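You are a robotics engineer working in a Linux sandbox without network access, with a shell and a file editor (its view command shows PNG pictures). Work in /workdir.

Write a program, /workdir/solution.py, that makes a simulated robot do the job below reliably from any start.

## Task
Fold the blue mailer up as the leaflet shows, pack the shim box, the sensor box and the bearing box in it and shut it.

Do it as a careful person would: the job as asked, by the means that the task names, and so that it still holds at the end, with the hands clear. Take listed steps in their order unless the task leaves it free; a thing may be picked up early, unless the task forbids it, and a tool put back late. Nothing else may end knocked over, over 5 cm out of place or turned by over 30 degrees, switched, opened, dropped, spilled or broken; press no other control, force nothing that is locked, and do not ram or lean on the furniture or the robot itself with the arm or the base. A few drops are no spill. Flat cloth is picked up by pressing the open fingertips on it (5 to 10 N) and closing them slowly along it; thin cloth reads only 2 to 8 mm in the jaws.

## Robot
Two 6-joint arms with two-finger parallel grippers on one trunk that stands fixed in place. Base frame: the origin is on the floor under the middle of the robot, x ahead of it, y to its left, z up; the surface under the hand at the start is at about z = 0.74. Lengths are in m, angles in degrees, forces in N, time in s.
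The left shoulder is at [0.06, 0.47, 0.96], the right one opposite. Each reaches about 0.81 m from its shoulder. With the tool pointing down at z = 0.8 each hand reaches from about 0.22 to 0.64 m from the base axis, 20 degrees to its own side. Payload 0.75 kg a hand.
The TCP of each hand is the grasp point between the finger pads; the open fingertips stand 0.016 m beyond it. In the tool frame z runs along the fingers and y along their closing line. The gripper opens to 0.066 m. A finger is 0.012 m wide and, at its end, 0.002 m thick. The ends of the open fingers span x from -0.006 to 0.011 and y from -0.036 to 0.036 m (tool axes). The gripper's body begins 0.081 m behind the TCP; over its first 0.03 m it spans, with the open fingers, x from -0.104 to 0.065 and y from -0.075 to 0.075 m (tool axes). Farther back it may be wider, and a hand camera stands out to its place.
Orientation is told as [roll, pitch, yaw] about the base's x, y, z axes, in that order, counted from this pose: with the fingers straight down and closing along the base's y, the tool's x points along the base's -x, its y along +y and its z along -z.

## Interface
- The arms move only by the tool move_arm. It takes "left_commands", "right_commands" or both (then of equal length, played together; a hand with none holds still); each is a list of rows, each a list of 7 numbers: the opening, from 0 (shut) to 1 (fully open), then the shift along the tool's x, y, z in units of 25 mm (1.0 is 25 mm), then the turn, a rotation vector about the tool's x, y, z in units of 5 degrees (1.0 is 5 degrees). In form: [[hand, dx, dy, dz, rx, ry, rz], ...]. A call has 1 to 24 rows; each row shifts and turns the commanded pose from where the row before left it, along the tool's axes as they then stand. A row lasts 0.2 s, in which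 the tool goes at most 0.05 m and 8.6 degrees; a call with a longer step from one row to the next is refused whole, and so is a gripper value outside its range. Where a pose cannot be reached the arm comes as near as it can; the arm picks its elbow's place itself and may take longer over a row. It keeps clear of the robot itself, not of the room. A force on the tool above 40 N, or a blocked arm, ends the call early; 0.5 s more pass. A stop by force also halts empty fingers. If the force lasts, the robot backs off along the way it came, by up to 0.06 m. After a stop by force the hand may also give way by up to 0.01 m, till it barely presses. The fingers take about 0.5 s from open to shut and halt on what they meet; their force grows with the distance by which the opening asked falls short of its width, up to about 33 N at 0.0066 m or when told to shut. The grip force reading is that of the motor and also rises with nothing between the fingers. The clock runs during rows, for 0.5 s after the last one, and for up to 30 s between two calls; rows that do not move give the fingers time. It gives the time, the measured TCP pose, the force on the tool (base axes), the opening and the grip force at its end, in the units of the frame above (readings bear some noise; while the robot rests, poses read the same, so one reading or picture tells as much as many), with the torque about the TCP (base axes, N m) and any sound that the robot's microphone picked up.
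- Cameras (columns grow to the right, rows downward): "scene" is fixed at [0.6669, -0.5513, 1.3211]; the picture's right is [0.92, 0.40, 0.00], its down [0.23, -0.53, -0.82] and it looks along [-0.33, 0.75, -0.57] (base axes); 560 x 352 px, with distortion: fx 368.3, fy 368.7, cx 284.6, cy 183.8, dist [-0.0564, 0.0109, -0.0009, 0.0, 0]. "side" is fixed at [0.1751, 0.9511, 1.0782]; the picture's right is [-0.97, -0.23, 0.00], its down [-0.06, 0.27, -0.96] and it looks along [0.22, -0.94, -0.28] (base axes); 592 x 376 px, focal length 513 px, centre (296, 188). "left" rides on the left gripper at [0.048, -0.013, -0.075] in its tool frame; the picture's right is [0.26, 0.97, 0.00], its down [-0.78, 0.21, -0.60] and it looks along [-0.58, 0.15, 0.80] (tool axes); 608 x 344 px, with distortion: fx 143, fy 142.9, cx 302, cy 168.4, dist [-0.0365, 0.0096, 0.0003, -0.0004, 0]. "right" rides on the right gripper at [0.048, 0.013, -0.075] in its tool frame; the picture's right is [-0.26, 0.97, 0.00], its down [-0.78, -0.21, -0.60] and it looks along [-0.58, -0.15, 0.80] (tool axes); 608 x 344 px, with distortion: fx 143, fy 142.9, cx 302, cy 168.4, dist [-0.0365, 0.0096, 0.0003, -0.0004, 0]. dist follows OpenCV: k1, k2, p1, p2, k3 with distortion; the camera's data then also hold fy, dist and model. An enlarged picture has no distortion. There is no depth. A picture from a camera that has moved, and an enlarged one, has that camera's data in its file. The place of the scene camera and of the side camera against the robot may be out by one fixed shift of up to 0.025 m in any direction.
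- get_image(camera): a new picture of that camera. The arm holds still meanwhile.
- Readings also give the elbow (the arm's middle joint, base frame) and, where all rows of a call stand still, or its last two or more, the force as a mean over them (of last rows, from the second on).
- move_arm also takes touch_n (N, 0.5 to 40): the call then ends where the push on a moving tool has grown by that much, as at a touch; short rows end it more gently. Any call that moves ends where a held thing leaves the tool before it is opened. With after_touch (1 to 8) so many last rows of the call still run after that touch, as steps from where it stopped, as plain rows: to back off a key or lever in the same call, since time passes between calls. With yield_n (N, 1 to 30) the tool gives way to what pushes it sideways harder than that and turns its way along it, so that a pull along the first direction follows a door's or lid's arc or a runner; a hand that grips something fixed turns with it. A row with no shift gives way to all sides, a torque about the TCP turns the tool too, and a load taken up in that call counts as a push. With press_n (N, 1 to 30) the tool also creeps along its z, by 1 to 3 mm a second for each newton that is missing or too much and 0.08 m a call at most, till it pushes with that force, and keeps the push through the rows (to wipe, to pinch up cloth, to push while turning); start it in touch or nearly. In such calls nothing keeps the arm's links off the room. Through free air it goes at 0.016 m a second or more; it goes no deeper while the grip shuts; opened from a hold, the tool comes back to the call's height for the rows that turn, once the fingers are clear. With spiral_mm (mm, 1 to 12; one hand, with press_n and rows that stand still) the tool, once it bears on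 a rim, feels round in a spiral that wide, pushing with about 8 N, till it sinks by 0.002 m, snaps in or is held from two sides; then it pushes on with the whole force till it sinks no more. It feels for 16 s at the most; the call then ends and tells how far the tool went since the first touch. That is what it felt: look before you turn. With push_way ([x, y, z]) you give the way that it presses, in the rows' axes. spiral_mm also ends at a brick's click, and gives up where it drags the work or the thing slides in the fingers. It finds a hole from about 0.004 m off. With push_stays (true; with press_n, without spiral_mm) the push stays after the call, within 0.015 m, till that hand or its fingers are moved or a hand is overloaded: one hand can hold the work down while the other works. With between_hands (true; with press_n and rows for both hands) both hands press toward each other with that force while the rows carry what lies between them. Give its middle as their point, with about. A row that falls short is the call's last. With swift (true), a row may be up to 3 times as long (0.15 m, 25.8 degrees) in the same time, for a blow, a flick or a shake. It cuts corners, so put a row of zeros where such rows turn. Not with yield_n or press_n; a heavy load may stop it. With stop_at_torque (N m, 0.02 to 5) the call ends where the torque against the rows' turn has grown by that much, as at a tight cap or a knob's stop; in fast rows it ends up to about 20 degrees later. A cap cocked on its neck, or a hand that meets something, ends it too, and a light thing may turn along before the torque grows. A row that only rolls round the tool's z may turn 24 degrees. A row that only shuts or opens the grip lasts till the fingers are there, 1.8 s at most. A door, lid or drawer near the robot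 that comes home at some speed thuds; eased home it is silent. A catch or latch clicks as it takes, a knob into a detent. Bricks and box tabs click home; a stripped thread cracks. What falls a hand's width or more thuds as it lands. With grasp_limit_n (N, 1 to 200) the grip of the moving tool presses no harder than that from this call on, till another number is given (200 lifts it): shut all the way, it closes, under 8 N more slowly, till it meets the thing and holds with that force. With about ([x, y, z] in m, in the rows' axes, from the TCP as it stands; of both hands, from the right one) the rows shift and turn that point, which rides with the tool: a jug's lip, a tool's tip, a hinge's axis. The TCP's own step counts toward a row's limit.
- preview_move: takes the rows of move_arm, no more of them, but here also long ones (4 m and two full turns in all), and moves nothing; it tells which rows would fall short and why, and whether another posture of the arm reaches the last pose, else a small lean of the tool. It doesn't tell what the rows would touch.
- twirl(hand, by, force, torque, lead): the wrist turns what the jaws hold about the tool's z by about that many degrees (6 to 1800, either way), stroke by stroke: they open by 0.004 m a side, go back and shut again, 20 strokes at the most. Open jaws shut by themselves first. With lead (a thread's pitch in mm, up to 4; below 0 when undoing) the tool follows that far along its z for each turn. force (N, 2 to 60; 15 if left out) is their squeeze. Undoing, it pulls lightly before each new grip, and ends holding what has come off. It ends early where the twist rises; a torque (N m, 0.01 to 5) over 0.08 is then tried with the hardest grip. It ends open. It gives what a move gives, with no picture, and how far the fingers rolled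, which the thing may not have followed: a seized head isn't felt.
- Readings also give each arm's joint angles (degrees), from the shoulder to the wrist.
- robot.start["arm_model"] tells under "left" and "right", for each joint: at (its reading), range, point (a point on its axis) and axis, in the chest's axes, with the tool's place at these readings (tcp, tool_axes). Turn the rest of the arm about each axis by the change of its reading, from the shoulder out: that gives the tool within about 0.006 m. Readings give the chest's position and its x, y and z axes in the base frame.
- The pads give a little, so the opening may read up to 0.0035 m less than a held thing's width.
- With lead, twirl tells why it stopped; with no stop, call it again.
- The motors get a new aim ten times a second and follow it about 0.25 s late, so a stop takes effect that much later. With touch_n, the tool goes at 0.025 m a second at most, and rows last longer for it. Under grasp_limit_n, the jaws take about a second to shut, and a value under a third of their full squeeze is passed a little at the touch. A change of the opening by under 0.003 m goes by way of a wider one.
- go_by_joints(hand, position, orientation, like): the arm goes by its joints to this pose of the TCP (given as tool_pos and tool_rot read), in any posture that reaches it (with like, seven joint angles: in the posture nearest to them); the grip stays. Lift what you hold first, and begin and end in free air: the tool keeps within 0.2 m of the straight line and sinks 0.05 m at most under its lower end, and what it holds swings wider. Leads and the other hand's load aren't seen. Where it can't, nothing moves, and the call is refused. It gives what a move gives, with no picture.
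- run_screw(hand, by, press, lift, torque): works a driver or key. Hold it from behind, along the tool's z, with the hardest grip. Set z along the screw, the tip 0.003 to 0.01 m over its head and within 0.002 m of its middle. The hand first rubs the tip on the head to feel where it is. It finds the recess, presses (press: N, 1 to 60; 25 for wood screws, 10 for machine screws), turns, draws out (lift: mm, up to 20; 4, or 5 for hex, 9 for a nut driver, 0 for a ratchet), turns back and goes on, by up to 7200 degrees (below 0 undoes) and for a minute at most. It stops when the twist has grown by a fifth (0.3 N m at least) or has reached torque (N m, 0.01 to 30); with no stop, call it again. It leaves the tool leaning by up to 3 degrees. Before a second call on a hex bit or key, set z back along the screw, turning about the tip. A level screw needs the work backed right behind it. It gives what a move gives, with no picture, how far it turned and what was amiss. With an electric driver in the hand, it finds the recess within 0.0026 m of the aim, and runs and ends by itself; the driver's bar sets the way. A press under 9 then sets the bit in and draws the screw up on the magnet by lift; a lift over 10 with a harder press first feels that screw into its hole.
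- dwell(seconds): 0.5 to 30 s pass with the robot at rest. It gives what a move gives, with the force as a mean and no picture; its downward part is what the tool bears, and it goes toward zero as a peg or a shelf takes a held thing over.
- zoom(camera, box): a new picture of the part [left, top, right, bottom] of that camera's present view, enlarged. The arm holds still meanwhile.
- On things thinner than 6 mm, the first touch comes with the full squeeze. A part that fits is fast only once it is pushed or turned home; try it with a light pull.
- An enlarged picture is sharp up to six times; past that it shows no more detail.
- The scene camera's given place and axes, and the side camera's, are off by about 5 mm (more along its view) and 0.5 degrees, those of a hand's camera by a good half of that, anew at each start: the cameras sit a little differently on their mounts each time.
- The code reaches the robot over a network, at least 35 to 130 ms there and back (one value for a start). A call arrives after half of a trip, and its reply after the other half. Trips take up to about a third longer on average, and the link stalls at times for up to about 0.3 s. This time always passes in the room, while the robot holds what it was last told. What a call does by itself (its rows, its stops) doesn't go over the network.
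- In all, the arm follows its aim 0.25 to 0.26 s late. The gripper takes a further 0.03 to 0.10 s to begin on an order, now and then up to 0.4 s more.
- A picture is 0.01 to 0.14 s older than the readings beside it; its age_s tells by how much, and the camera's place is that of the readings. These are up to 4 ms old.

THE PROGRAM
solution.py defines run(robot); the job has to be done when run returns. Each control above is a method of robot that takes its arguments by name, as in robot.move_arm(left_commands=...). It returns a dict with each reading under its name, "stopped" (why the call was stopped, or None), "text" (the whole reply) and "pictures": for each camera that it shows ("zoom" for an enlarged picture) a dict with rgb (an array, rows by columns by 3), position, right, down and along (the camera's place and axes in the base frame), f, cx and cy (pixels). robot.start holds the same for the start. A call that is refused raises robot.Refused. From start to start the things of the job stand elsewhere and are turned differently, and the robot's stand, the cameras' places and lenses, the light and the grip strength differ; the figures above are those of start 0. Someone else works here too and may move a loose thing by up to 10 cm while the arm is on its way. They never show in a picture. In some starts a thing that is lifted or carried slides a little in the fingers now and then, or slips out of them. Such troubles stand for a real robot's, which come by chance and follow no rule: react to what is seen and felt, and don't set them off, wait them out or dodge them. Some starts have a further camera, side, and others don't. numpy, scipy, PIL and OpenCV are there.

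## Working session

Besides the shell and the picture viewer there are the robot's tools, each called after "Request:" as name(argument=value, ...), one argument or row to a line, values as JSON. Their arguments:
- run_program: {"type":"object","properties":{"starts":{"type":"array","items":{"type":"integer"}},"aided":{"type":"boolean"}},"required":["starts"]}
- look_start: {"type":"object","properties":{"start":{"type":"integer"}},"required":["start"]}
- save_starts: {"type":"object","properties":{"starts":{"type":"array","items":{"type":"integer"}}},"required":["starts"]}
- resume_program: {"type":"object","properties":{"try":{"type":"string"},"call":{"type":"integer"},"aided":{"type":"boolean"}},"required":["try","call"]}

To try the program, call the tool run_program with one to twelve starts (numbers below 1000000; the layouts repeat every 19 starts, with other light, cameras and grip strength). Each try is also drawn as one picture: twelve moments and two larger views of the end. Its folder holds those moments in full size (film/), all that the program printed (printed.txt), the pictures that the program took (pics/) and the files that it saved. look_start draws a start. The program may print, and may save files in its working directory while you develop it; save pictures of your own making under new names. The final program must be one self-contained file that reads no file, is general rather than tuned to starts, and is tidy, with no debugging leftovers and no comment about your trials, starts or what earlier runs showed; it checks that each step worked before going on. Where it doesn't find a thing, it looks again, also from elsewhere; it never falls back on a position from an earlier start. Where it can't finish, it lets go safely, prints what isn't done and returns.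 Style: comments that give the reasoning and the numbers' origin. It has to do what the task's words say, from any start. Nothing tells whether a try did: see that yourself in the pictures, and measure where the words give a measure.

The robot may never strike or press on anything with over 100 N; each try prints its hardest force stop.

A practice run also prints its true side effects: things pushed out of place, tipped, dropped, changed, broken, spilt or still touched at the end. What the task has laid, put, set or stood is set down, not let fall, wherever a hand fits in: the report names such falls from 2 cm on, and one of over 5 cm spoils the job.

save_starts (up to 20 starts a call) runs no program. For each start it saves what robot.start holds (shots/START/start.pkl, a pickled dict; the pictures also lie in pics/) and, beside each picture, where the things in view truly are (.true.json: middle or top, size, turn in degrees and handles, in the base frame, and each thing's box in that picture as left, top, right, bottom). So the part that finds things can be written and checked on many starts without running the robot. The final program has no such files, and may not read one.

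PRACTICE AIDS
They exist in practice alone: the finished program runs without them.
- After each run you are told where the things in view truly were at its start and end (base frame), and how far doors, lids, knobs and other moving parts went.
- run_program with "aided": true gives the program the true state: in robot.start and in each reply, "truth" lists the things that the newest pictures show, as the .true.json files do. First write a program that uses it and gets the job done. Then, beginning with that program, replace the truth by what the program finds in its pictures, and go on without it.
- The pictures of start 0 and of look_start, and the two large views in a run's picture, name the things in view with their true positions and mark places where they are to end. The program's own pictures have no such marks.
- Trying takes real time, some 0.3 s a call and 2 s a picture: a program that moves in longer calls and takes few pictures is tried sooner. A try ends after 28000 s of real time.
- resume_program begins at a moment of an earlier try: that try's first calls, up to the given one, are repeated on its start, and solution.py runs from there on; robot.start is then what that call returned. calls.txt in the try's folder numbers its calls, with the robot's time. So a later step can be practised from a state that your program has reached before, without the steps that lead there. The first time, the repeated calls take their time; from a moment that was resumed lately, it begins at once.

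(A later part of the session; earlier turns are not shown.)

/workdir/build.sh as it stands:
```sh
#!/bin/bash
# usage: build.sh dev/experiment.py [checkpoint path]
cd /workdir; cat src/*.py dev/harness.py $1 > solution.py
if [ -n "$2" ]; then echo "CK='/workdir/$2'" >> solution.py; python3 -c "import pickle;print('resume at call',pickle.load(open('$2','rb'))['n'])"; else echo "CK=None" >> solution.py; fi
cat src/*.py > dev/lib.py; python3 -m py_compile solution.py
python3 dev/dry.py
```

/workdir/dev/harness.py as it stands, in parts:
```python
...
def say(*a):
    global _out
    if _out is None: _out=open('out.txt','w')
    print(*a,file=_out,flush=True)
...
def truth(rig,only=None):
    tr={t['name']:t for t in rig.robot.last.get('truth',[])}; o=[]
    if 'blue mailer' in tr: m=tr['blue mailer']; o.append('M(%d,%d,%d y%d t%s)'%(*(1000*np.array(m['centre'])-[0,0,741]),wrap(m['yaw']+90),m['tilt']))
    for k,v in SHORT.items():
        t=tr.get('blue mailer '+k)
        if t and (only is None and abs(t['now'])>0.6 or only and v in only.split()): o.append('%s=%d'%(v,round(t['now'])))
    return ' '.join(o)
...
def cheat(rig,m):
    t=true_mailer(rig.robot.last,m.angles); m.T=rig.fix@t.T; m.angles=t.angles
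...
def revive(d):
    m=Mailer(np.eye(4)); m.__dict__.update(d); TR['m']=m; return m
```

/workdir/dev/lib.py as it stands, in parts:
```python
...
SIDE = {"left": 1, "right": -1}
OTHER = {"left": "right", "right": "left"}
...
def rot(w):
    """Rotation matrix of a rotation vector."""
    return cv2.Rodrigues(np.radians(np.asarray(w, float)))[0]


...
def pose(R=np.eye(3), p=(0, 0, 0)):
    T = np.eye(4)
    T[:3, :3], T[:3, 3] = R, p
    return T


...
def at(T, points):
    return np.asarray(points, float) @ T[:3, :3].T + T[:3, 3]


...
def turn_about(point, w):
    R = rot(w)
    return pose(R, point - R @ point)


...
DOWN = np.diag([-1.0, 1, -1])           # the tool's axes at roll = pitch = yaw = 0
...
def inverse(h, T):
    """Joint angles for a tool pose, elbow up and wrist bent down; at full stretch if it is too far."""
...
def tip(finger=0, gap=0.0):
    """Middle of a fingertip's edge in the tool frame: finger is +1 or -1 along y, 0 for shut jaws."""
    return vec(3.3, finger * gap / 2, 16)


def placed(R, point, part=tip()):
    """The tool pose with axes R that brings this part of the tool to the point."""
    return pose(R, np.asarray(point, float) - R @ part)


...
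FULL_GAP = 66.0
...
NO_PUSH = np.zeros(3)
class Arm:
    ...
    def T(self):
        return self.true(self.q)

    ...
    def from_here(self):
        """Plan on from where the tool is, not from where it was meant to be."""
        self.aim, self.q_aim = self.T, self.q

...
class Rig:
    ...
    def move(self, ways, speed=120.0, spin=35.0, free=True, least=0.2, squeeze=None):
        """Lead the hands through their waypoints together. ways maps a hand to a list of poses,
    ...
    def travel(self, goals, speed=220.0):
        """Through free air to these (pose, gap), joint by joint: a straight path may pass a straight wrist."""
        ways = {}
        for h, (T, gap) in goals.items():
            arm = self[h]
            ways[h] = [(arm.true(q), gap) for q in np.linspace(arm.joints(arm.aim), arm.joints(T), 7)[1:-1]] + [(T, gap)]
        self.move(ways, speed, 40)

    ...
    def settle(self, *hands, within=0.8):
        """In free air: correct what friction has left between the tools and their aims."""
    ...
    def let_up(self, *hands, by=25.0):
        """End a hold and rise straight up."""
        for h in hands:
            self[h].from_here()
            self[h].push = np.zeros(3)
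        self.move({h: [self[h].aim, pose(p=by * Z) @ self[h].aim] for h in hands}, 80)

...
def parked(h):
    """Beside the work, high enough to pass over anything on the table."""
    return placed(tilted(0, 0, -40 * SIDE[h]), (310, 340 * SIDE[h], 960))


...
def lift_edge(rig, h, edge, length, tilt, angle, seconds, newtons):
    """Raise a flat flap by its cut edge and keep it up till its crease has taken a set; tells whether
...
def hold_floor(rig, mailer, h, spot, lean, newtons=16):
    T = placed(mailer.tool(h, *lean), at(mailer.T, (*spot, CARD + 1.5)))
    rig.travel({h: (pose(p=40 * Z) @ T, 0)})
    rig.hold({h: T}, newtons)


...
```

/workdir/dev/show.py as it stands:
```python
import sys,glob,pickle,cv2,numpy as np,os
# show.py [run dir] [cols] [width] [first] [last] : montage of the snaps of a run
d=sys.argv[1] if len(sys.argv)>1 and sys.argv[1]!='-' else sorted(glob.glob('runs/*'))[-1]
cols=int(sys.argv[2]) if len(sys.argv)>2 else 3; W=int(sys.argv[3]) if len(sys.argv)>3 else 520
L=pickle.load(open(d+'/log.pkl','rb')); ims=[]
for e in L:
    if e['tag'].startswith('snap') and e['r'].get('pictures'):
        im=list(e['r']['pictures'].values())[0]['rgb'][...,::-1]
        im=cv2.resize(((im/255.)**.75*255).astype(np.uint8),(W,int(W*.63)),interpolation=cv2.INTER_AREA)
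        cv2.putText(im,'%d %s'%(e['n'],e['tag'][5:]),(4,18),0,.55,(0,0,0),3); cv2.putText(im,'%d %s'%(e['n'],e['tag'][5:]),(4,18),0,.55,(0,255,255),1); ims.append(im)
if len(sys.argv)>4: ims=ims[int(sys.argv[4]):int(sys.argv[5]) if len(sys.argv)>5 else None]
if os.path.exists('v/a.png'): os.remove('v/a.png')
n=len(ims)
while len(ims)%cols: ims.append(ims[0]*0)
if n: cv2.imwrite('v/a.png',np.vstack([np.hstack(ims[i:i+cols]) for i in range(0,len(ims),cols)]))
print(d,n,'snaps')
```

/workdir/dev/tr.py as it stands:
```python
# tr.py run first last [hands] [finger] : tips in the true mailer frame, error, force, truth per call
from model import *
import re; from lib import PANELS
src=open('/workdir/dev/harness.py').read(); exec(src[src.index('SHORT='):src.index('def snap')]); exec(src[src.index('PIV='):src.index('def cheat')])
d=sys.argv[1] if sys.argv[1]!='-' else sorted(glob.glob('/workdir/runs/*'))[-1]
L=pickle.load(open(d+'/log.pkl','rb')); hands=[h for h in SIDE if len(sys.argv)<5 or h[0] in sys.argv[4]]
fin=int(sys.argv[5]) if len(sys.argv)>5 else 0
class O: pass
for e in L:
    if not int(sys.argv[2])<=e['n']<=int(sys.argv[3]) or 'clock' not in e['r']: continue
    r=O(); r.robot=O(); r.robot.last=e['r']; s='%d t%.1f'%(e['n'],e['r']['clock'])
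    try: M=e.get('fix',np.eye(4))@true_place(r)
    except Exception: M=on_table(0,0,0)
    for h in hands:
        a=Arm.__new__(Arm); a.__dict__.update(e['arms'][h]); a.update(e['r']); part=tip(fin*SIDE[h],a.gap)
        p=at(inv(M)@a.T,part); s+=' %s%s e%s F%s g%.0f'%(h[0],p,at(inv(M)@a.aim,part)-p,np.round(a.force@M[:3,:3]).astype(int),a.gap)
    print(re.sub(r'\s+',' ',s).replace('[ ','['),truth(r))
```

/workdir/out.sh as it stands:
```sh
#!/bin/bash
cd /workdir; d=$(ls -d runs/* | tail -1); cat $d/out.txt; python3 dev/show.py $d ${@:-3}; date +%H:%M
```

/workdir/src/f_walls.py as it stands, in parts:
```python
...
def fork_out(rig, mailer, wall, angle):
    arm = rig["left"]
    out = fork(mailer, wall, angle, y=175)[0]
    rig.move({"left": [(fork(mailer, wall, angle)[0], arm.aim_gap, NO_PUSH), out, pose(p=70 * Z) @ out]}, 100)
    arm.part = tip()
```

```bash
cd /workdir; ./out.sh 3
```

```text
lifted 0 t60 l[90 119 29] e[1 -3 -1] r[-54 -334 221] e[0 1 -1] M(335,-6,1 y5 t0)
lifted 1 t77 l[87 122 27] e[1 -1 1] r[-52 -332 222] e[0 1 -2] M(336,-8,1 y5 t0) Lbe=8
held t87 l[104 149 4] e[0 1 -1] r[6 -13 2] e[0 0 0] M(336,-7,0 y5 t0) Lbe=8
in t90 l[110 93 3] e[-3 -3 0] r[5 -12 2] e[0 1 0] M(336,-8,0 y4 t0) B=2 lid=-3 Lbe=24
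lean F3.2 t91 l[110 91 5] e[-1 -5 6] r[6 -12 2] e[-1 2 0] M(337,-9,0 y3 t0) B=5 lid=-6 Lbe=24
lean F4.8 t92 l[106 91 21] e[-1 -4 3] r[5 -12 2] e[-1 2 0] M(337,-9,0 y3 t0) B=22 Lbe=17
lean F6.3 t94 l[99 91 33] e[-2 -5 4] r[5 -13 2] e[0 2 0] M(337,-9,0 y3 t0) B=37 Lbe=13
lean F7.2 t95 l[91 91 43] e[-2 -5 3] r[5 -13 2] e[0 2 0] M(337,-9,0 y3 t0) B=50 Lbe=12
lean F7.3 t96 l[80 91 50] e[0 -5 2] r[5 -13 2] e[0 2 0] M(337,-9,0 y3 t0) B=64 Lbe=13
lean F7.4 t97 l[72 90 53] e[0 -5 2] r[5 -13 2] e[0 2 0] M(337,-9,0 y3 t0) B=73 Lbe=12
up t103 l[60 81 54] e[14 4 2] r[5 -12 2] e[1 2 0] M(336,-10,0 y3 t0) B=88 Lbe=11
out t108 l[91 170 122] e[-1 1 4] r[5 -12 2] e[1 2 0] M(336,-10,0 y3 t0) B=38 Lbe=11
dragged t110 l[47 150 122] e[0 0 4] r[5 -12 2] e[1 -2 0] M(384,13,0 y6 t0) B=34 Lbe=10
free t111 l[47 150 123] e[0 0 3] r[4 -15 22] e[1 3 6] M(384,12,0 y6 t0) B=34 Lbe=10
CHECKPOINT b30 call 68 t=111
held t116 l[47 152 123] e[0 0 3] r[-34 -15 3] e[1 1 0] M(384,11,0 y6 t0) B=34 Lbe=10
in t120 l[111 83 32] e[-3 -1 -5] r[-34 -15 3] e[1 2 0] M(383,11,0 y5 t0) B=34 lid=-1 Lbe=10
lean F0.0 t122 l[99 83 38] e[1 -1 1] r[-34 -15 3] e[1 2 0] M(383,11,0 y5 t0) B=42 lid=-1 Lbe=10
lean F0.5 t124 l[92 83 44] e[0 -1 3] r[-34 -14 3] e[1 2 0] M(383,11,0 y6 t0) B=51 lid=-1 Lbe=10
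lean F1.5 t125 l[85 83 49] e[-3 -1 3] r[-34 -14 3] e[1 2 0] M(383,11,0 y6 t0) B=60 lid=-1 Lbe=10
lean F1.8 t126 l[72 83 55] e[-2 -1 2] r[-34 -15 3] e[1 2 0] M(383,11,0 y6 t0) B=74 lid=-1 Lbe=10
lean F2.2 t127 l[61 83 57] e[-2 -1 1] r[-34 -15 3] e[1 2 0] M(383,11,0 y6 t0) B=86 lid=-1 Lbe=10
lean F2.3 t128 l[48 83 57] e[-1 -1 0] r[-34 -15 3] e[1 2 0] M(383,11,0 y6 t0) B=100 lid=-1 Lbe=10
lean F3.5 t129 l[45 83 56] e[-8 -2 -2] r[-34 -14 2] e[2 1 0] M(382,11,0 y6 t0) B=102 lid=-1 Lbe=10
lean F5.4 t130 l[41 82 57] e[-10 -2 -6] r[-34 -14 3] e[3 1 0] M(381,12,1 y7 t0) B=107 lid=-1 Lbe=10 Lout=-1 Ltop=1
lean F6.7 t131 l[33 82 54] e[-5 -1 -6] r[-34 -14 3] e[3 1 0] M(381,12,2 y7 t1) B=117 lid=-1 Lbe=9 Lout=-3 Ltop=2 Rfe=1 Rout=1
lean F5.7 t132 l[23 80 48] e[7 0 0] r[-34 -14 3] e[4 1 0] M(380,12,0 y7 t0) B=129 lid=-2 Ltop=1 Rfe=1
solo t135 l[27 79 49] e[5 1 -1] r[-37 -241 28] e[-1 -1 0] M(378,11,0 y8 t0) B=126 lid=-1 Lbe=1 Ltop=1
deep 140 t136 l[21 79 41] e[2 2 -2] r[-37 -241 28] e[-1 -1 0] M(378,11,0 y8 t0) B=135 Ltop=1
deep 148 t137 l[20 79 40] e[-2 3 -7] r[-37 -241 28] e[-1 -1 0] M(378,11,0 y8 t0) B=136 Lbe=-2 Ltop=1
deep 154 t138 l[21 78 37] e[-6 3 -9] r[-37 -241 28] e[-1 -1 0] M(378,11,0 y8 t0) B=138 Lbe=-3 Ltop=1
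wait t142 l[21 78 37] e[-5 3 -9] r[-38 -241 28] e[-1 -1 0] M(378,11,0 y8 t0) B=139 Lbe=-7 Ltop=1
wait t147 l[20 78 36] e[-4 3 -8] r[-38 -241 29] e[0 -1 -1] M(377,11,0 y8 t0) B=140 Lbe=-8 Ltop=1
wait t152 l[20 78 36] e[-4 3 -8] r[-38 -241 29] e[0 -1 -1] M(377,11,0 y8 t0) B=140 Lbe=-8 Ltop=1
back t154 l[29 79 42] e[8 0 7] r[-39 -242 29] e[0 -1 -1] M(376,11,0 y9 t0) B=129 Lbe=-2 Ltop=1
held t158 l[32 75 41] e[5 0 7] r[-26 -16 3] e[0 0 0] M(376,16,0 y10 t0) B=125 Lbe=-2 Ltop=1 Rfe=1
back t161 l[72 71 57] e[2 0 1] r[-26 -16 3] e[0 0 0] M(376,16,0 y10 t0) B=81 Lbe=-2 Ltop=1 Rfe=1
free t165 l[58 168 132] e[-2 -1 3] r[-25 -14 26] e[-1 -2 1] M(376,15,0 y10 t0) B=81 Lbe=-2 Ltop=1 Rfe=1 Rbe=-1
CHECKPOINT b90 call 102 t=165
runs/035_start1 3 snaps
08:44
```

View /workdir/v/a.png

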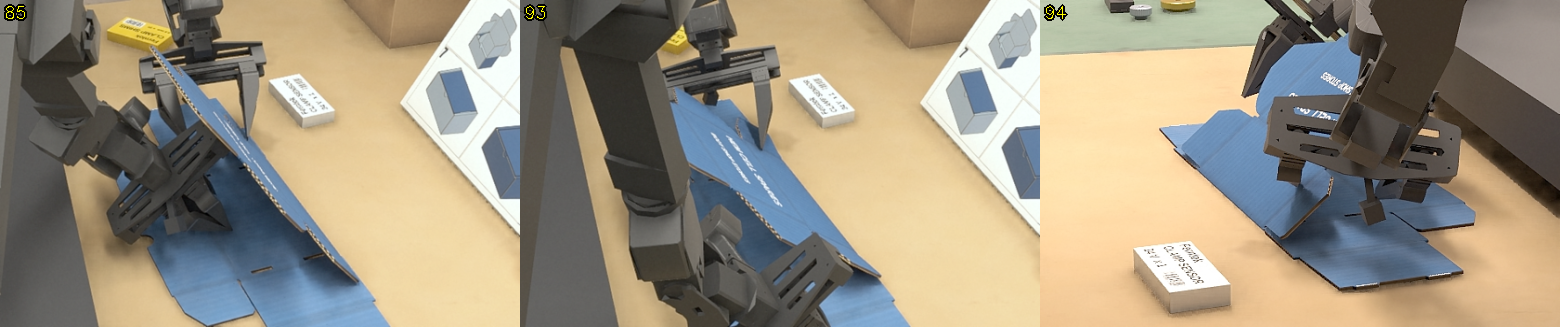

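```bash
cd /workdir; python3 dev/tr.py - 82 95 l 1
```

```text
82 t130.3 l[41.1 82.5 56.5] e[-9.8 -1.6 -5.9] F[11 -2 1] g66 M(381,12,1 y7 t0) B=107 lid=-1 Lbe=10 Lout=-1 Ltop=1
83 t131.1 l[33.2 81.9 54.3] e[-5.3 -0.8 -5.8] F[9 -1 1] g66 M(381,12,2 y7 t1) B=117 lid=-1 Lbe=9 Lout=-3 Ltop=2 Rfe=1 Rout=1
84 t131.8 l[22.8 79.9 48. ] e[6.8 0.4 0.4] F[7 -1 0] g66 M(380,12,0 y7 t0) B=129 lid=-2 Ltop=1 Rfe=1
86 t134.6 l[26.7 79.4 48.6] e[5.1 1.3 -1.3] F[2 0 2] g66 M(378,11,0 y8 t0) B=126 lid=-1 Lbe=1 Ltop=1
87 t135.8 l[21.2 79. 41. ] e[1.9 2.2 -1.7] F[0 2 1] g66 M(378,11,0 y8 t0) B=135 Ltop=1
88 t136.9 l[20.5 78.7 39.9] e[-2.2 2.6 -7. ] F[4 0 2] g66 M(378,11,0 y8 t0) B=136 Lbe=-2 Ltop=1
89 t137.9 l[21. 78. 37.2] e[-5.6 3.4 -9.3] F[7 -3 6] g66 M(378,11,0 y8 t0) B=138 Lbe=-3 Ltop=1
90 t142.4 l[20.5 78.4 36.6] e[-4.6 3. -8.7] F[5 -3 4] g66 M(378,11,0 y8 t0) B=139 Lbe=-7 Ltop=1
91 t147.0 l[20.4 78.1 36.1] e[-3.9 2.9 -8.3] F[4 -3 4] g66 M(377,11,0 y8 t0) B=140 Lbe=-8 Ltop=1
92 t151.6 l[20.1 78.2 36. ] e[-3.7 2.8 -8.2] F[4 -3 6] g66 M(377,11,0 y8 t0) B=140 Lbe=-8 Ltop=1
95 t153.5 l[28.9 78.7 41.6] e[7.8 0.4 6.9] F[-3 2 6] g66 M(376,11,0 y9 t0) B=129 Lbe=-2 Ltop=1
```

```bash
cd /workdir; cat > dev/x16.py <<'E'
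def experiment(rig,m):
    m=revive(m)
    for h in SIDE:
        o=OTHER[h]; s=SIDE[h]; N=h[0].upper()
        hold_floor(rig,m,o,(0,-30*s),(-70,22,-20),12)
        for tilt,F in ((8,3),(20,3),(8,8),(20,8),(35,8),(5,20)):
            cheat(rig,m); n=rig.robot.n
            ok=lift_edge(rig,h,m.T@pose(rot(90*s*Z),(0,245*s,0)),152,tilt,16,0.5,F)
            out=[]
            for e in rig.robot.log:
                if e['n']>n and 'clock' in e['r']:
                    class O: pass
                    r=O(); r.robot=O(); r.robot.last=e['r']; out.append('g%.0f '%(1000*e['r'][h+'_finger_gap'])+' '.join(x.split('=')[1] for x in truth(r,'%sout %stop %sin'%(N,N,N)).split() if '=' in x))
            say(h,tilt,F,ok,n,' | '.join(out[-4:]))
        rig.let_up(o); rig.travel({k:(parked(k),0) for k in SIDE})
E
./build.sh dev/x16.py runs/022_start1/ck_shifted.pkl
```

```text
resume at call 37
dry: 145 s 
```

Request:
resume_program(
  try="022_start1",
  call=37,
  aided=true,
)

```text
start 1: the program ran to its end; ended at 216 s after 102 calls; force stops 0; side effects: none; picture: runs/036_start1/film.png
truly, at the start (base frame, m): blue mailer middle [0.298, -0.024, 0.741], turned -61.0 degrees; shim box middle [0.337, 0.45, 0.748], turned 135.0 degrees; blue mailer inside top [0.301, -0.022, 0.743], turned -61.0 degrees; sensor box middle [0.496, 0.313, 0.748], turned 99.0 degrees; bearing box middle [0.226, -0.379, 0.748], turned 143.0 degrees; blue mailer left lid wing middle [0.407, 0.16, 0.741], turned to 0.0 degrees (shut 90.0, open 0.0); blue mailer left back ear middle [0.323, 0.121, 0.741], turned to 0.0 degrees (shut 90.0, open 0.0); blue mailer right outer wall middle [0.36, -0.138, 0.741], turned to -0.0 degrees (shut 90.0, open 0.0); blue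 mailer right wall top middle [0.379, -0.173, 0.741], turned to 0.0 degrees (shut 90.0, open 0.0); blue mailer right front ear middle [0.272, -0.169, 0.741], turned to -0.0 degrees (shut 90.0, open 0.0); blue mailer right back ear middle [0.433, -0.081, 0.741], turned to 0.0 degrees (shut 90.0, open 0.0); blue mailer left inner wall middle [0.198, 0.16, 0.741], turned to 0.0 degrees (shut 90.0, open 0.0); blue mailer right inner wall middle [0.398, -0.207, 0.741], turned to 0.0 degrees (shut 90.0, open 0.0); blue mailer front wall middle [0.216, -0.068, 0.741], turned to -0.0 degrees (shut 90.0, open 0.0); blue mailer left wall top middle [0.216, 0.125, 0.741], turned to 0.0 degrees (shut 90.0, open 0.0); blue mailer back wall middle [0.379, 0.021, 0.741], turned to -0.0 degrees (shut 90.0, open 0.0)
truly, at the end (base frame, m): blue mailer middle [0.337, -0.005, 0.741], turned -84.0 degrees; shim box middle [0.337, 0.45, 0.748], turned 135.0 degrees; blue mailer inside top [0.341, -0.005, 0.743], turned -84.0 degrees; sensor box middle [0.496, 0.313, 0.748], turned 99.0 degrees; bearing box middle [0.226, -0.379, 0.748], turned 143.0 degrees; blue mailer left inner wall middle [0.315, 0.203, 0.742], turned to -0.0 degrees (shut 90.0, open 0.0); blue mailer right inner wall middle [0.358, -0.213, 0.742], turned to 0.3 degrees (shut 90.0, open 0.0); blue mailer right wall top middle [0.354, -0.174, 0.742], turned to 0.1 degrees (shut 90.0, open 0.0); blue mailer left wall top middle [0.319, 0.164, 0.742], turned to -0.0 degrees (shut 90.0, open 0.0); blue mailer right outer wall middle [0.35, -0.134, 0.742], turned to 0.2 degrees (shut 90.0, open 0.0); blue mailer left outer wall middle [0.323, 0.124, 0.742], turned to 0.1 degrees (shut 90.0, open 0.0); blue mailer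 right front ear middle [0.257, -0.129, 0.742], turned to 0.0 degrees (shut 90.0, open 0.0); blue mailer left back ear middle [0.416, 0.119, 0.742], turned to 0.1 degrees (shut 90.0, open 0.0); blue mailer left front ear middle [0.234, 0.1, 0.742], turned to 0.1 degrees (shut 90.0, open 0.0); blue mailer right back ear middle [0.439, -0.11, 0.742], turned to 0.0 degrees (shut 90.0, open 0.0); blue mailer left lid wing middle [0.508, 0.122, 0.742], turned to 0.1 degrees (shut 90.0, open 0.0)
truly, parts that move: blue mailer left lid wing turns from 90 (shut) to 0 (open) degrees: 0 at the start, 0 to 0.1 on the way, 0.1 at the end; blue mailer left back ear turns from 90 (shut) to 0 (open) degrees: 0 at the start, 0 to 0.1 on the way, 0.1 at the end; blue mailer right outer wall turns from 90 (shut) to 0 (open) degrees: -0 at the start, -0 to 11.8 on the way, 0.2 at the end; blue mailer right wall top turns from 90 (shut) to 0 (open) degrees: 0 at the start, -0.2 to 7.9 on the way, 0.1 at the end; blue mailer right front ear turns from 90 (shut) to 0 (open) degrees: -0 at the start, -0 to -0 on the way, 0 at the end; blue mailer right back ear turns from 90 (shut) to 0 (open) degrees: 0 at the start, 0 to 0.1 on the way, 0 at the end; blue mailer left inner wall turns from 90 (shut) to 0 (open) degrees: 0 at the start, -0.2 to 6.4 on the way, -0 at the end; blue mailer right inner wall turns from 90 (shut) to 0 (open) degrees: 0 at the start, -0.3 to 7.5 on the way, 0.3 at the end
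```

```bash
cd /workdir; ./out.sh 3
```

```text
left 8 3 False 41 g66 0 0 0 | g44 0 0 0 | g43 0 0 0 | g66 0 0 0
left 20 3 False 48 g66 0 0 0 | g46 0 0 0 | g44 0 0 0 | g66 0 0 0
left 8 8 False 56 g66 0 0 0 | g46 0 0 0 | g45 9 7 6 | g66 0 0 0
left 20 8 False 64 g66 0 0 0 | g45 0 0 0 | g44 0 0 0 | g66 0 0 0
left 35 8 False 71 g65 0 0 0 | g44 0 0 0 | g44 0 0 0 | g66 0 0 0
left 5 20 False 80 g66 0 0 0 | g46 0 0 0 | g45 8 6 6 | g66 0 0 0
right 8 3 False 95 g66 0 0 0 | g48 0 0 0 | g44 0 0 0 | g65 0 0 0
right 20 3 False 101 g65 0 0 0 | g44 0 0 0 | g43 0 0 0 | g66 0 0 0
right 8 8 False 109 g66 0 0 0 | g46 0 0 0 | g45 0 0 0 | g66 0 0 0
right 20 8 False 117 g66 0 0 0 | g45 1 0 0 | g44 0 1 1 | g66 0 1 1
right 35 8 False 125 g65 0 1 1 | g45 2 1 1 | g45 12 8 7 | g66 0 0 0
right 5 20 False 131 g66 0 0 0 | g45 0 0 0 | g44 7 8 8 | g66 0 0 0
runs/036_start1 0 snaps
08:51
```

```bash
cd /workdir; python3 dev/tr.py - 44 64 l 1 | cut -c1-150; python3 dev/tr.py - 112 125 r 1 | cut -c1-150
```

```text
44 t58.2 l[0.4 248.1 8.5] e[-0.3 -0.1 -0.5] F[1 0 4] g66 M(335,-5,0 y5 t0)
45 t59.5 l[0.7 248.6 0.8] e[-0.4 -0.6 -2.8] F[-2 2 17] g66 M(334,-5,0 y5 t0)
46 t62.0 l[1.6 243.7 1.1] e[-1.1 -5.3 1.3] F[-3 4 2] g44 M(335,-6,0 y5 t0)
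47 t65.8 l[2.2 235.2 41.9] e[-2.8 -2.7 0.3] F[-4 7 2] g43 M(335,-6,0 y5 t0)
48 t67.2 l[3.7 252.8 58.5] e[-1.6 -0.4 0.1] F[6 -7 -6] g66 M(335,-6,0 y5 t0)
49 t68.3 l[1.5 249. 36.9] e[-1.5 -1. -1.9] F[6 -5 -4] g66 M(335,-6,0 y5 t0)
50 t69.5 l[0.6 250.3 7.1] e[-0.4 -2.3 0.9] F[1 -1 3] g66 M(335,-6,0 y5 t0)
51 t70.3 l[-0.4 249.5 6.5] e[0.6 -1.5 1.5] F[-5 4 2] g66 M(335,-6,0 y5 t0)
52 t71.0 l[-0.5 248.4 7.1] e[0.6 -0.4 0.9] F[-1 2 -2] g66 M(335,-6,0 y5 t0)
53 t72.4 l[1.9 248.3 1.2] e[-1.3 -0.2 -3.2] F[-11 11 21] g66 M(335,-6,0 y5 t0)
54 t74.4 l[7.1 243.6 3.5] e[-5.9 -3.7 1.1] F[-3 6 3] g46 M(335,-7,0 y5 t0)
55 t78.2 l[4.4 233.4 44.6] e[-3.1 -1.4 0.3] F[-4 6 1] g44 M(335,-7,0 y5 t0)
56 t79.5 l[7. 250.8 59. ] e[-2.7 -0.3 -0.2] F[6 -7 -5] g66 M(335,-7,0 y5 t0)
57 t80.3 l[3. 248.9 37.3] e[-3. -0.9 -2.3] F[1 -1 3] g66 M(335,-7,0 y5 t0)
58 t81.5 l[1.5 248.5 7.3] e[-1.5 -0.5 0.7] F[0 0 3] g66 M(335,-7,0 y5 t0)
59 t82.2 l[1.6 248.9 7.1] e[-1.6 -0.9 0.9] F[3 -3 -4] g66 M(335,-7,0 y5 t0)
60 t83.0 l[0.2 248.7 7.6] e[-0.2 -0.7 0.4] F[5 -6 -6] g66 M(335,-7,0 y5 t0)
61 t84.4 l[0.9 248.8 1. ] e[-0.7 -0.7 -3. ] F[-5 5 16] g66 M(335,-7,0 y5 t0)
62 t86.4 l[1.6 243.5 1.1] e[-1.2 -4.4 1.4] F[-4 6 9] g46 M(335,-7,0 y5 t0)
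63 t90.2 l[2.5 237.4 41. ] e[-2.1 -4.5 1.5] F[-5 9 1] g45 M(335,-7,0 y5 t0) Lout=9 Ltop=7 Lin=6
64 t91.6 l[3.8 254.6 56. ] e[-1.4 -0.9 1.4] F[5 -6 -6] g66 M(335,-7,0 y5 t0)
112 t167.2 r[0.2 -248.5 6.6] e[-0.2 0.6 1.4] F[4 3 -7] g66 M(335,-8,0 y5 t0)
113 t167.9 r[0.3 -248.7 7.8] e[-0.3 0.9 0.3] F[3 1 -6] g66 M(335,-8,0 y5 t0)
114 t169.3 r[0.1 -247.3 0.8] e[-0.1 -0.7 -2.8] F[-10 -6 16] g66 M(335,-8,0 y5 t0)
115 t171.3 r[0.9 -244.4 0.9] e[-3.8 5.2 1.3] F[0 -4 4] g46 M(336,-7,0 y5 t0)
116 t175.1 r[-2.2 -232.4 41.3] e[-0.4 -0.3 0.6] F[-6 -6 1] g45 M(336,-7,0 y5 t0)
117 t177.3 r[-2.6 -250.3 56.5] e[0.3 1.5 1.1] F[6 4 -5] g66 M(336,-7,0 y5 t0)
118 t178.4 r[1.7 -250.9 36.8] e[-1.7 2.9 -1.8] F[8 3 -5] g66 M(336,-7,0 y5 t0)
119 t179.6 r[-0.9 -250.5 7.5] e[0.9 2.5 0.5] F[2 1 3] g66 M(336,-7,0 y5 t0)
120 t180.4 r[-0.7 -249.6 7.3] e[0.7 1.6 0.7] F[-6 -3 2] g66 M(336,-7,0 y5 t0)
121 t181.2 r[-0.8 -248.4 7.6] e[0.8 0.4 0.4] F[-7 -2 2] g66 M(336,-7,0 y5 t0)
122 t182.5 r[1.2 -247.7 1.3] e[-1.2 -0.3 -3.3] F[-5 -4 15] g66 M(336,-7,0 y5 t0)
123 t184.5 r[4.5 -244.1 3.9] e[-4.6 5.5 1.1] F[0 -4 2] g45 M(336,-6,0 y6 t0) Rout=1
124 t188.3 r[1.5 -233.7 43.8] e[-1.1 1.8 1. ] F[-2 -2 -6] g44 M(336,-6,0 y6 t0) Rtop=1 Rin=1
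125 t189.7 r[2.6 -253.2 57.2] e[-1.2 2.7 0.8] F[7 5 -6] g66 M(336,-6,0 y6 t0) Rtop=1 Rin=1
```

```bash
cd /workdir; cat > dev/x16.py <<'E'
def catch(rig,h,edge,hinge,lean,down,inward,angle,turn):
    arm=rig[h]; clear=2.5
    R = max((edge[:3, :3] @ rot(lean * Y) @ rot(yaw * Z) @ DOWN for yaw in (90, -90)), key=lambda R: -abs(inverse(h, placed(R, edge[:3, 3]))[5]))
    finger = np.sign(R[:, 1] @ edge[:3, 0]); out=edge[:3,0]
    def to(z): return placed(R, at(edge, (clear, 0, z)), tip(finger, FULL_GAP))
    rig.travel({h:(to(35),66)}); rig.move({h:[to(8)]},60); rig.settle(h,within=1.5)
    rig.move({h:[to(-1.5)]},15,free=False)
    arm.from_here(); T=arm.T; shut=66-18; arm.part=tip(finger,shut); arm.drag=np.zeros(6)
    rig.move({h:[(T,66,-down*Z),(T,shut,-down*Z-inward*out),T,T,T]},free=False,squeeze=200)
    p=at(T,arm.part); way=[]
    for a in np.linspace(0,angle,9)[1:]:
        D=turn_about(hinge[0],a*hinge[1]); way.append((D@T if turn else placed(T[:3,:3],at(D,p),arm.part),shut,-inward*out*(1 if not turn else max(0,1-a/6))))
    rig.move({h:way},20,10,free=False)
    arm.from_here(); arm.part,arm.push=tip(),NO_PUSH
    rig.move({h:[(arm.aim,66),pose(p=15*Z+8*out)@arm.aim]},60,free=False,least=.4)
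def experiment(rig,m):
    m=revive(m)
    for h in SIDE:
        o=OTHER[h]; s=SIDE[h]; N=h[0].upper()
        hold_floor(rig,m,o,(0,-30*s),(-70,22,-20),20)
        for kind,lean,down,inward in (('end',5,4,3),('side',5,4,3),('end',5,4,5),('side',5,4,1.5),('end',12,6,4),('side',12,6,4),('end',5,2,2),('side',5,2,2)):
            cheat(rig,m); n=rig.robot.n; hinge=(at(m.T,(0,93.2*s,1.5)),s*m.T[:3,0])
            if kind=='end': catch(rig,h,m.T@pose(rot(90*s*Z),(0,245*s,0)),hinge,lean,down,inward,12,True)
            else: catch(rig,h,m.T@pose(rot(180*Z),(-58,155*s,0)),hinge,lean,down,inward,16,False)
            out=[]
            for e in rig.robot.log:
                if e['n']>n and 'clock' in e['r']:
                    class O: pass
                    r=O(); r.robot=O(); r.robot.last=e['r']; out.append(' '.join(x.split('=')[1] for x in truth(r,'%sout %stop %sin'%(N,N,N)).split() if '=' in x))
            say(h,kind,lean,down,inward,rig.robot.n,' | '.join(out[-3:]),truth(rig,'x'))
        rig.let_up(o); rig.travel({k:(parked(k),0) for k in SIDE})
E
./build.sh dev/x16.py runs/022_start1/ck_shifted.pkl
```

```text
resume at call 37
dry: 181 s 
```

Request:
resume_program(
  try="022_start1",
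  call=37,
  aided=true,
)

```text
start 1: the program ran to its end; ended at 248 s after 121 calls; force stops 0; side effects: none; picture: runs/037_start1/film.png
truly, at the start (base frame, m): blue mailer middle [0.298, -0.024, 0.741], turned -61.0 degrees; shim box middle [0.337, 0.45, 0.748], turned 135.0 degrees; blue mailer inside top [0.301, -0.022, 0.743], turned -61.0 degrees; sensor box middle [0.496, 0.313, 0.748], turned 99.0 degrees; bearing box middle [0.226, -0.379, 0.748], turned 143.0 degrees; blue mailer left lid wing middle [0.407, 0.16, 0.741], turned to 0.0 degrees (shut 90.0, open 0.0); blue mailer left back ear middle [0.323, 0.121, 0.741], turned to 0.0 degrees (shut 90.0, open 0.0); blue mailer right outer wall middle [0.36, -0.138, 0.741], turned to -0.0 degrees (shut 90.0, open 0.0); blue mailer right wall top middle [0.379, -0.173, 0.741], turned to 0.0 degrees (shut 90.0, open 0.0); blue mailer right front ear middle [0.272, -0.169, 0.741], turned to -0.0 degrees (shut 90.0, open 0.0); blue mailer right back ear middle [0.433, -0.081, 0.741], turned to 0.0 degrees (shut 90.0, open 0.0); blue mailer left inner wall middle [0.198, 0.16, 0.741], turned to 0.0 degrees (shut 90.0, open 0.0); blue mailer right inner wall middle [0.398, -0.207, 0.741], turned to 0.0 degrees (shut 90.0, open 0.0); blue mailer front wall middle [0.216, -0.068, 0.741], turned to -0.0 degrees (shut 90.0, open 0.0); blue mailer left wall top middle [0.216, 0.125, 0.741], turned to 0.0 degrees (shut 90.0, open 0.0); blue mailer back wall middle [0.379, 0.021, 0.741], turned to -0.0 degrees (shut 90.0, open 0.0)
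truly, at the end (base frame, m): blue mailer middle [0.35, -0.006, 0.741], turned -85.0 degrees; shim box middle [0.337, 0.45, 0.748], turned 135.0 degrees; blue mailer inside top [0.354, -0.006, 0.743], turned -85.0 degrees; sensor box middle [0.496, 0.313, 0.748], turned 99.0 degrees; bearing box middle [0.226, -0.379, 0.748], turned 143.0 degrees; blue mailer left inner wall middle [0.33, 0.202, 0.742], turned to 0.2 degrees (shut 90.0, open 0.0); blue mailer right inner wall middle [0.37, -0.214, 0.742], turned to 0.2 degrees (shut 90.0, open 0.0); blue mailer right wall top middle [0.366, -0.175, 0.742], turned to 0.2 degrees (shut 90.0, open 0.0); blue mailer left wall top middle [0.334, 0.163, 0.742], turned to 0.2 degrees (shut 90.0, open 0.0); blue mailer right outer wall middle [0.362, -0.136, 0.742], turned to 0.0 degrees (shut 90.0, open 0.0); blue mailer left outer wall middle [0.338, 0.123, 0.742], turned to 0.1 degrees (shut 90.0, open 0.0); blue mailer right front ear middle [0.27, -0.13, 0.742], turned to 0.2 degrees (shut 90.0, open 0.0); blue mailer left front ear middle [0.248, 0.1, 0.742], turned to 0.3 degrees (shut 90.0, open 0.0); blue mailer left back ear middle [0.431, 0.117, 0.742], turned to 0.2 degrees (shut 90.0, open 0.0); blue mailer right back ear middle [0.452, -0.112, 0.742], turned to 0.0 degrees (shut 90.0, open 0.0); blue mailer left lid wing middle [0.523, 0.12, 0.742], turned to 0.1 degrees (shut 90.0, open 0.0)
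truly, parts that move: blue mailer left lid wing turns from 90 (shut) to 0 (open) degrees: 0 at the start, 0 to 0.1 on the way, 0.1 at the end; blue mailer left back ear turns from 90 (shut) to 0 (open) degrees: 0 at the start, 0 to 0.3 on the way, 0.2 at the end; blue mailer right outer wall turns from 90 (shut) to 0 (open) degrees: -0 at the start, -0 to 7.4 on the way, 0 at the end; blue mailer right wall top turns from 90 (shut) to 0 (open) degrees: 0 at the start, 0 to 5.8 on the way, 0.2 at the end; blue mailer right front ear turns from 90 (shut) to 0 (open) degrees: -0 at the start, -0 to 0.3 on the way, 0.2 at the end; blue mailer right back ear turns from 90 (shut) to 0 (open) degrees: 0 at the start, 0 to 0.1 on the way, 0 at the end; blue mailer left inner wall turns from 90 (shut) to 0 (open) degrees: 0 at the start, -0.1 to 5 on the way, 0.2 at the end; blue mailer right inner wall turns from 90 (shut) to 0 (open) degrees: 0 at the start, -0.1 to 5.3 on the way, 0.2 at the end
```

```bash
cd /workdir; ./out.sh 3
```

```text
left end 5 4 3 47 0 0 0 | 0 1 1 | 0 1 1 M(335,-6,0 y5 t0)
left side 5 4 3 54 0 1 1 | 0 1 1 | 0 1 1 M(337,-7,0 y3 t0)
left end 5 4 5 60 0 1 1 | 7 6 5 | 0 0 0 M(337,-8,0 y3 t0)
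left side 5 4 1.5 67 0 0 0 | 0 0 0 | 0 0 0 M(339,-9,0 y2 t0)
left end 12 6 4 73 0 0 0 | 8 5 4 | 0 0 0 M(339,-10,0 y2 t0)
left side 12 6 4 79 0 0 0 | 0 0 0 | 0 0 0 M(341,-10,0 y1 t0)
left end 5 2 2 86 0 0 0 | 7 5 5 | 0 0 0 M(341,-11,0 y0 t0)
left side 5 2 2 94 0 0 0 | 0 0 0 | 0 0 0 M(342,-11,0 y-1 t0)
right end 5 4 3 109 0 0 0 | 0 0 0 | 0 0 0 M(343,-12,0 y0 t0)
right side 5 4 3 117 0 0 0 | 0 0 0 | 0 0 0 M(345,-11,0 y1 t0)
right end 5 4 5 124 0 0 0 | 7 6 5 | 0 0 0 M(345,-10,0 y1 t0)
right side 5 4 1.5 130 0 0 0 | 1 0 0 | 1 0 0 M(347,-9,0 y2 t0)
right end 12 6 4 136 1 0 0 | 7 5 5 | 0 0 0 M(347,-9,0 y3 t0)
right side 12 6 4 142 0 0 0 | 0 0 0 | 0 0 0 M(349,-8,0 y4 t0)
right end 5 2 2 148 0 0 0 | 7 5 5 | 0 0 0 M(349,-7,0 y5 t0)
right side 5 2 2 156 0 0 0 | 0 0 0 | 0 0 0 M(350,-6,0 y5 t0)
runs/037_start1 0 snaps
09:31
```

```bash
cd /workdir; python3 dev/tr.py - 43 46 l 1 | cut -c1-150; python3 dev/tr.py - 57 59 l 1 | cut -c1-150;  python3 dev/tr.py - 83 85 l 1 | cut -c1-150; python3 dev/tr.py - 105 108 r 1 | cut -c1-150; python3 dev/tr.py - 121 123 r 1 | cut -c1-150; python3 dev/tr.py - 145 147 r 1 | cut -c1-150; python3 dev/tr.py - 50 53 l -1 | cut -c1-150
```

```text
43 t57.5 l[-1. 246.8 7.7] e[1. 0.6 0.3] F[0 1 4] g66 M(335,-5,0 y5 t0)
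44 t58.9 l[-0.9 248.3 1. ] e[1. -0.8 -2.5] F[-1 1 11] g66 M(335,-5,0 y5 t0)
45 t60.4 l[-0.6 243.5 1.1] e[-0.7 -2.9 0.5] F[1 5 2] g49 M(335,-6,0 y5 t0)
46 t62.7 l[0.5 236.6 33.3] e[-1.7 0.4 -1.3] F[-4 6 2] g48 M(335,-6,0 y5 t0) Lin=1
57 t81.0 l[0.2 247.1 1. ] e[-0.1 0.4 -2.5] F[-1 3 14] g66 M(337,-7,0 y3 t0) Lin=1
58 t82.6 l[-0.1 242.9 1.2] e[-1. -3.1 0.6] F[2 7 2] g49 M(337,-8,0 y3 t0)
59 t84.8 l[0.1 240. 31.1] e[-1.2 -3.7 0.9] F[-5 9 2] g48 M(337,-8,0 y3 t0) Lout=7 Ltop=6 Lin=5
83 t125.6 l[-0. 248. 0.9] e[0. -0.5 -2.4] F[-6 7 10] g66 M(341,-10,0 y1 t0)
84 t127.2 l[0.7 243.1 1.2] e[-1.7 -3.2 0.3] F[-3 6 0] g49 M(341,-11,0 y0 t0)
85 t129.3 l[1. 239.9 31.3] e[-2. -3.2 0.7] F[-5 9 2] g48 M(341,-11,0 y0 t0) Lout=7 Ltop=5 Lin=5
105 t158.8 r[1.6 -247.4 7. ] e[-1.3 -0.3 1. ] F[6 5 -5] g66 M(343,-13,0 y0 t0)
106 t160.1 r[0.2 -248.9 0.6] e[-0. 1. -2.1] F[-4 -3 18] g66 M(343,-13,0 y0 t0)
107 t161.7 r[1. -244.3 0.6] e[-0.7 3.8 0.7] F[-4 -7 8] g49 M(343,-12,0 y0 t0)
108 t163.9 r[2.1 -239.8 29.6] e[-2.6 2.9 2.2] F[-5 -5 2] g48 M(343,-12,0 y0 t0)
121 t184.1 r[0.1 -247. 0.5] e[-0.3 -0.6 -2. ] F[-5 -5 11] g66 M(345,-11,0 y1 t0)
122 t185.7 r[0.9 -243.5 0.7] e[-1.9 4.2 0.5] F[4 -7 -1] g49 M(345,-10,0 y1 t0)
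123 t187.9 r[1. -240.7 30.7] e[-1.9 4.7 0.7] F[-7 -9 3] g48 M(345,-10,0 y1 t0) Rout=7 Rtop=6 Rin=5
145 t227.0 r[-1.4 -247. 0.3] e[1.4 -0.3 -1.8] F[-4 -2 12] g66 M(349,-8,0 y4 t0)
146 t228.6 r[-0.3 -244.1 0.9] e[-2.8 5.1 0.2] F[-2 -6 0] g48 M(349,-7,0 y5 t0)
147 t230.8 r[-0.8 -240.8 30.5] e[-2.3 4.9 0.8] F[-6 -8 3] g48 M(349,-7,0 y5 t0) Rout=7 Rtop=5 Rin=5
50 t69.0 l[-60.3 156.1 7.7] e[0.1 -1. 0.3] F[1 0 3] g65 M(335,-6,0 y5 t0) Lin=1
51 t70.4 l[-60.2 155.6 1.3] e[-0.2 -0.4 -2.8] F[-5 8 13] g66 M(335,-6,0 y5 t0) Lin=1
52 t71.9 l[-58.1 154.7 2.1] e[-0.6 0.2 0.1] F[-4 0 4] g49 M(337,-7,0 y3 t0) Lin=1
53 t74.1 l[-49.5 155. 20.3] e[-8.8 -2.7 -1.1] F[0 1 -5] g48 M(337,-7,0 y3 t0) Lin=1
```

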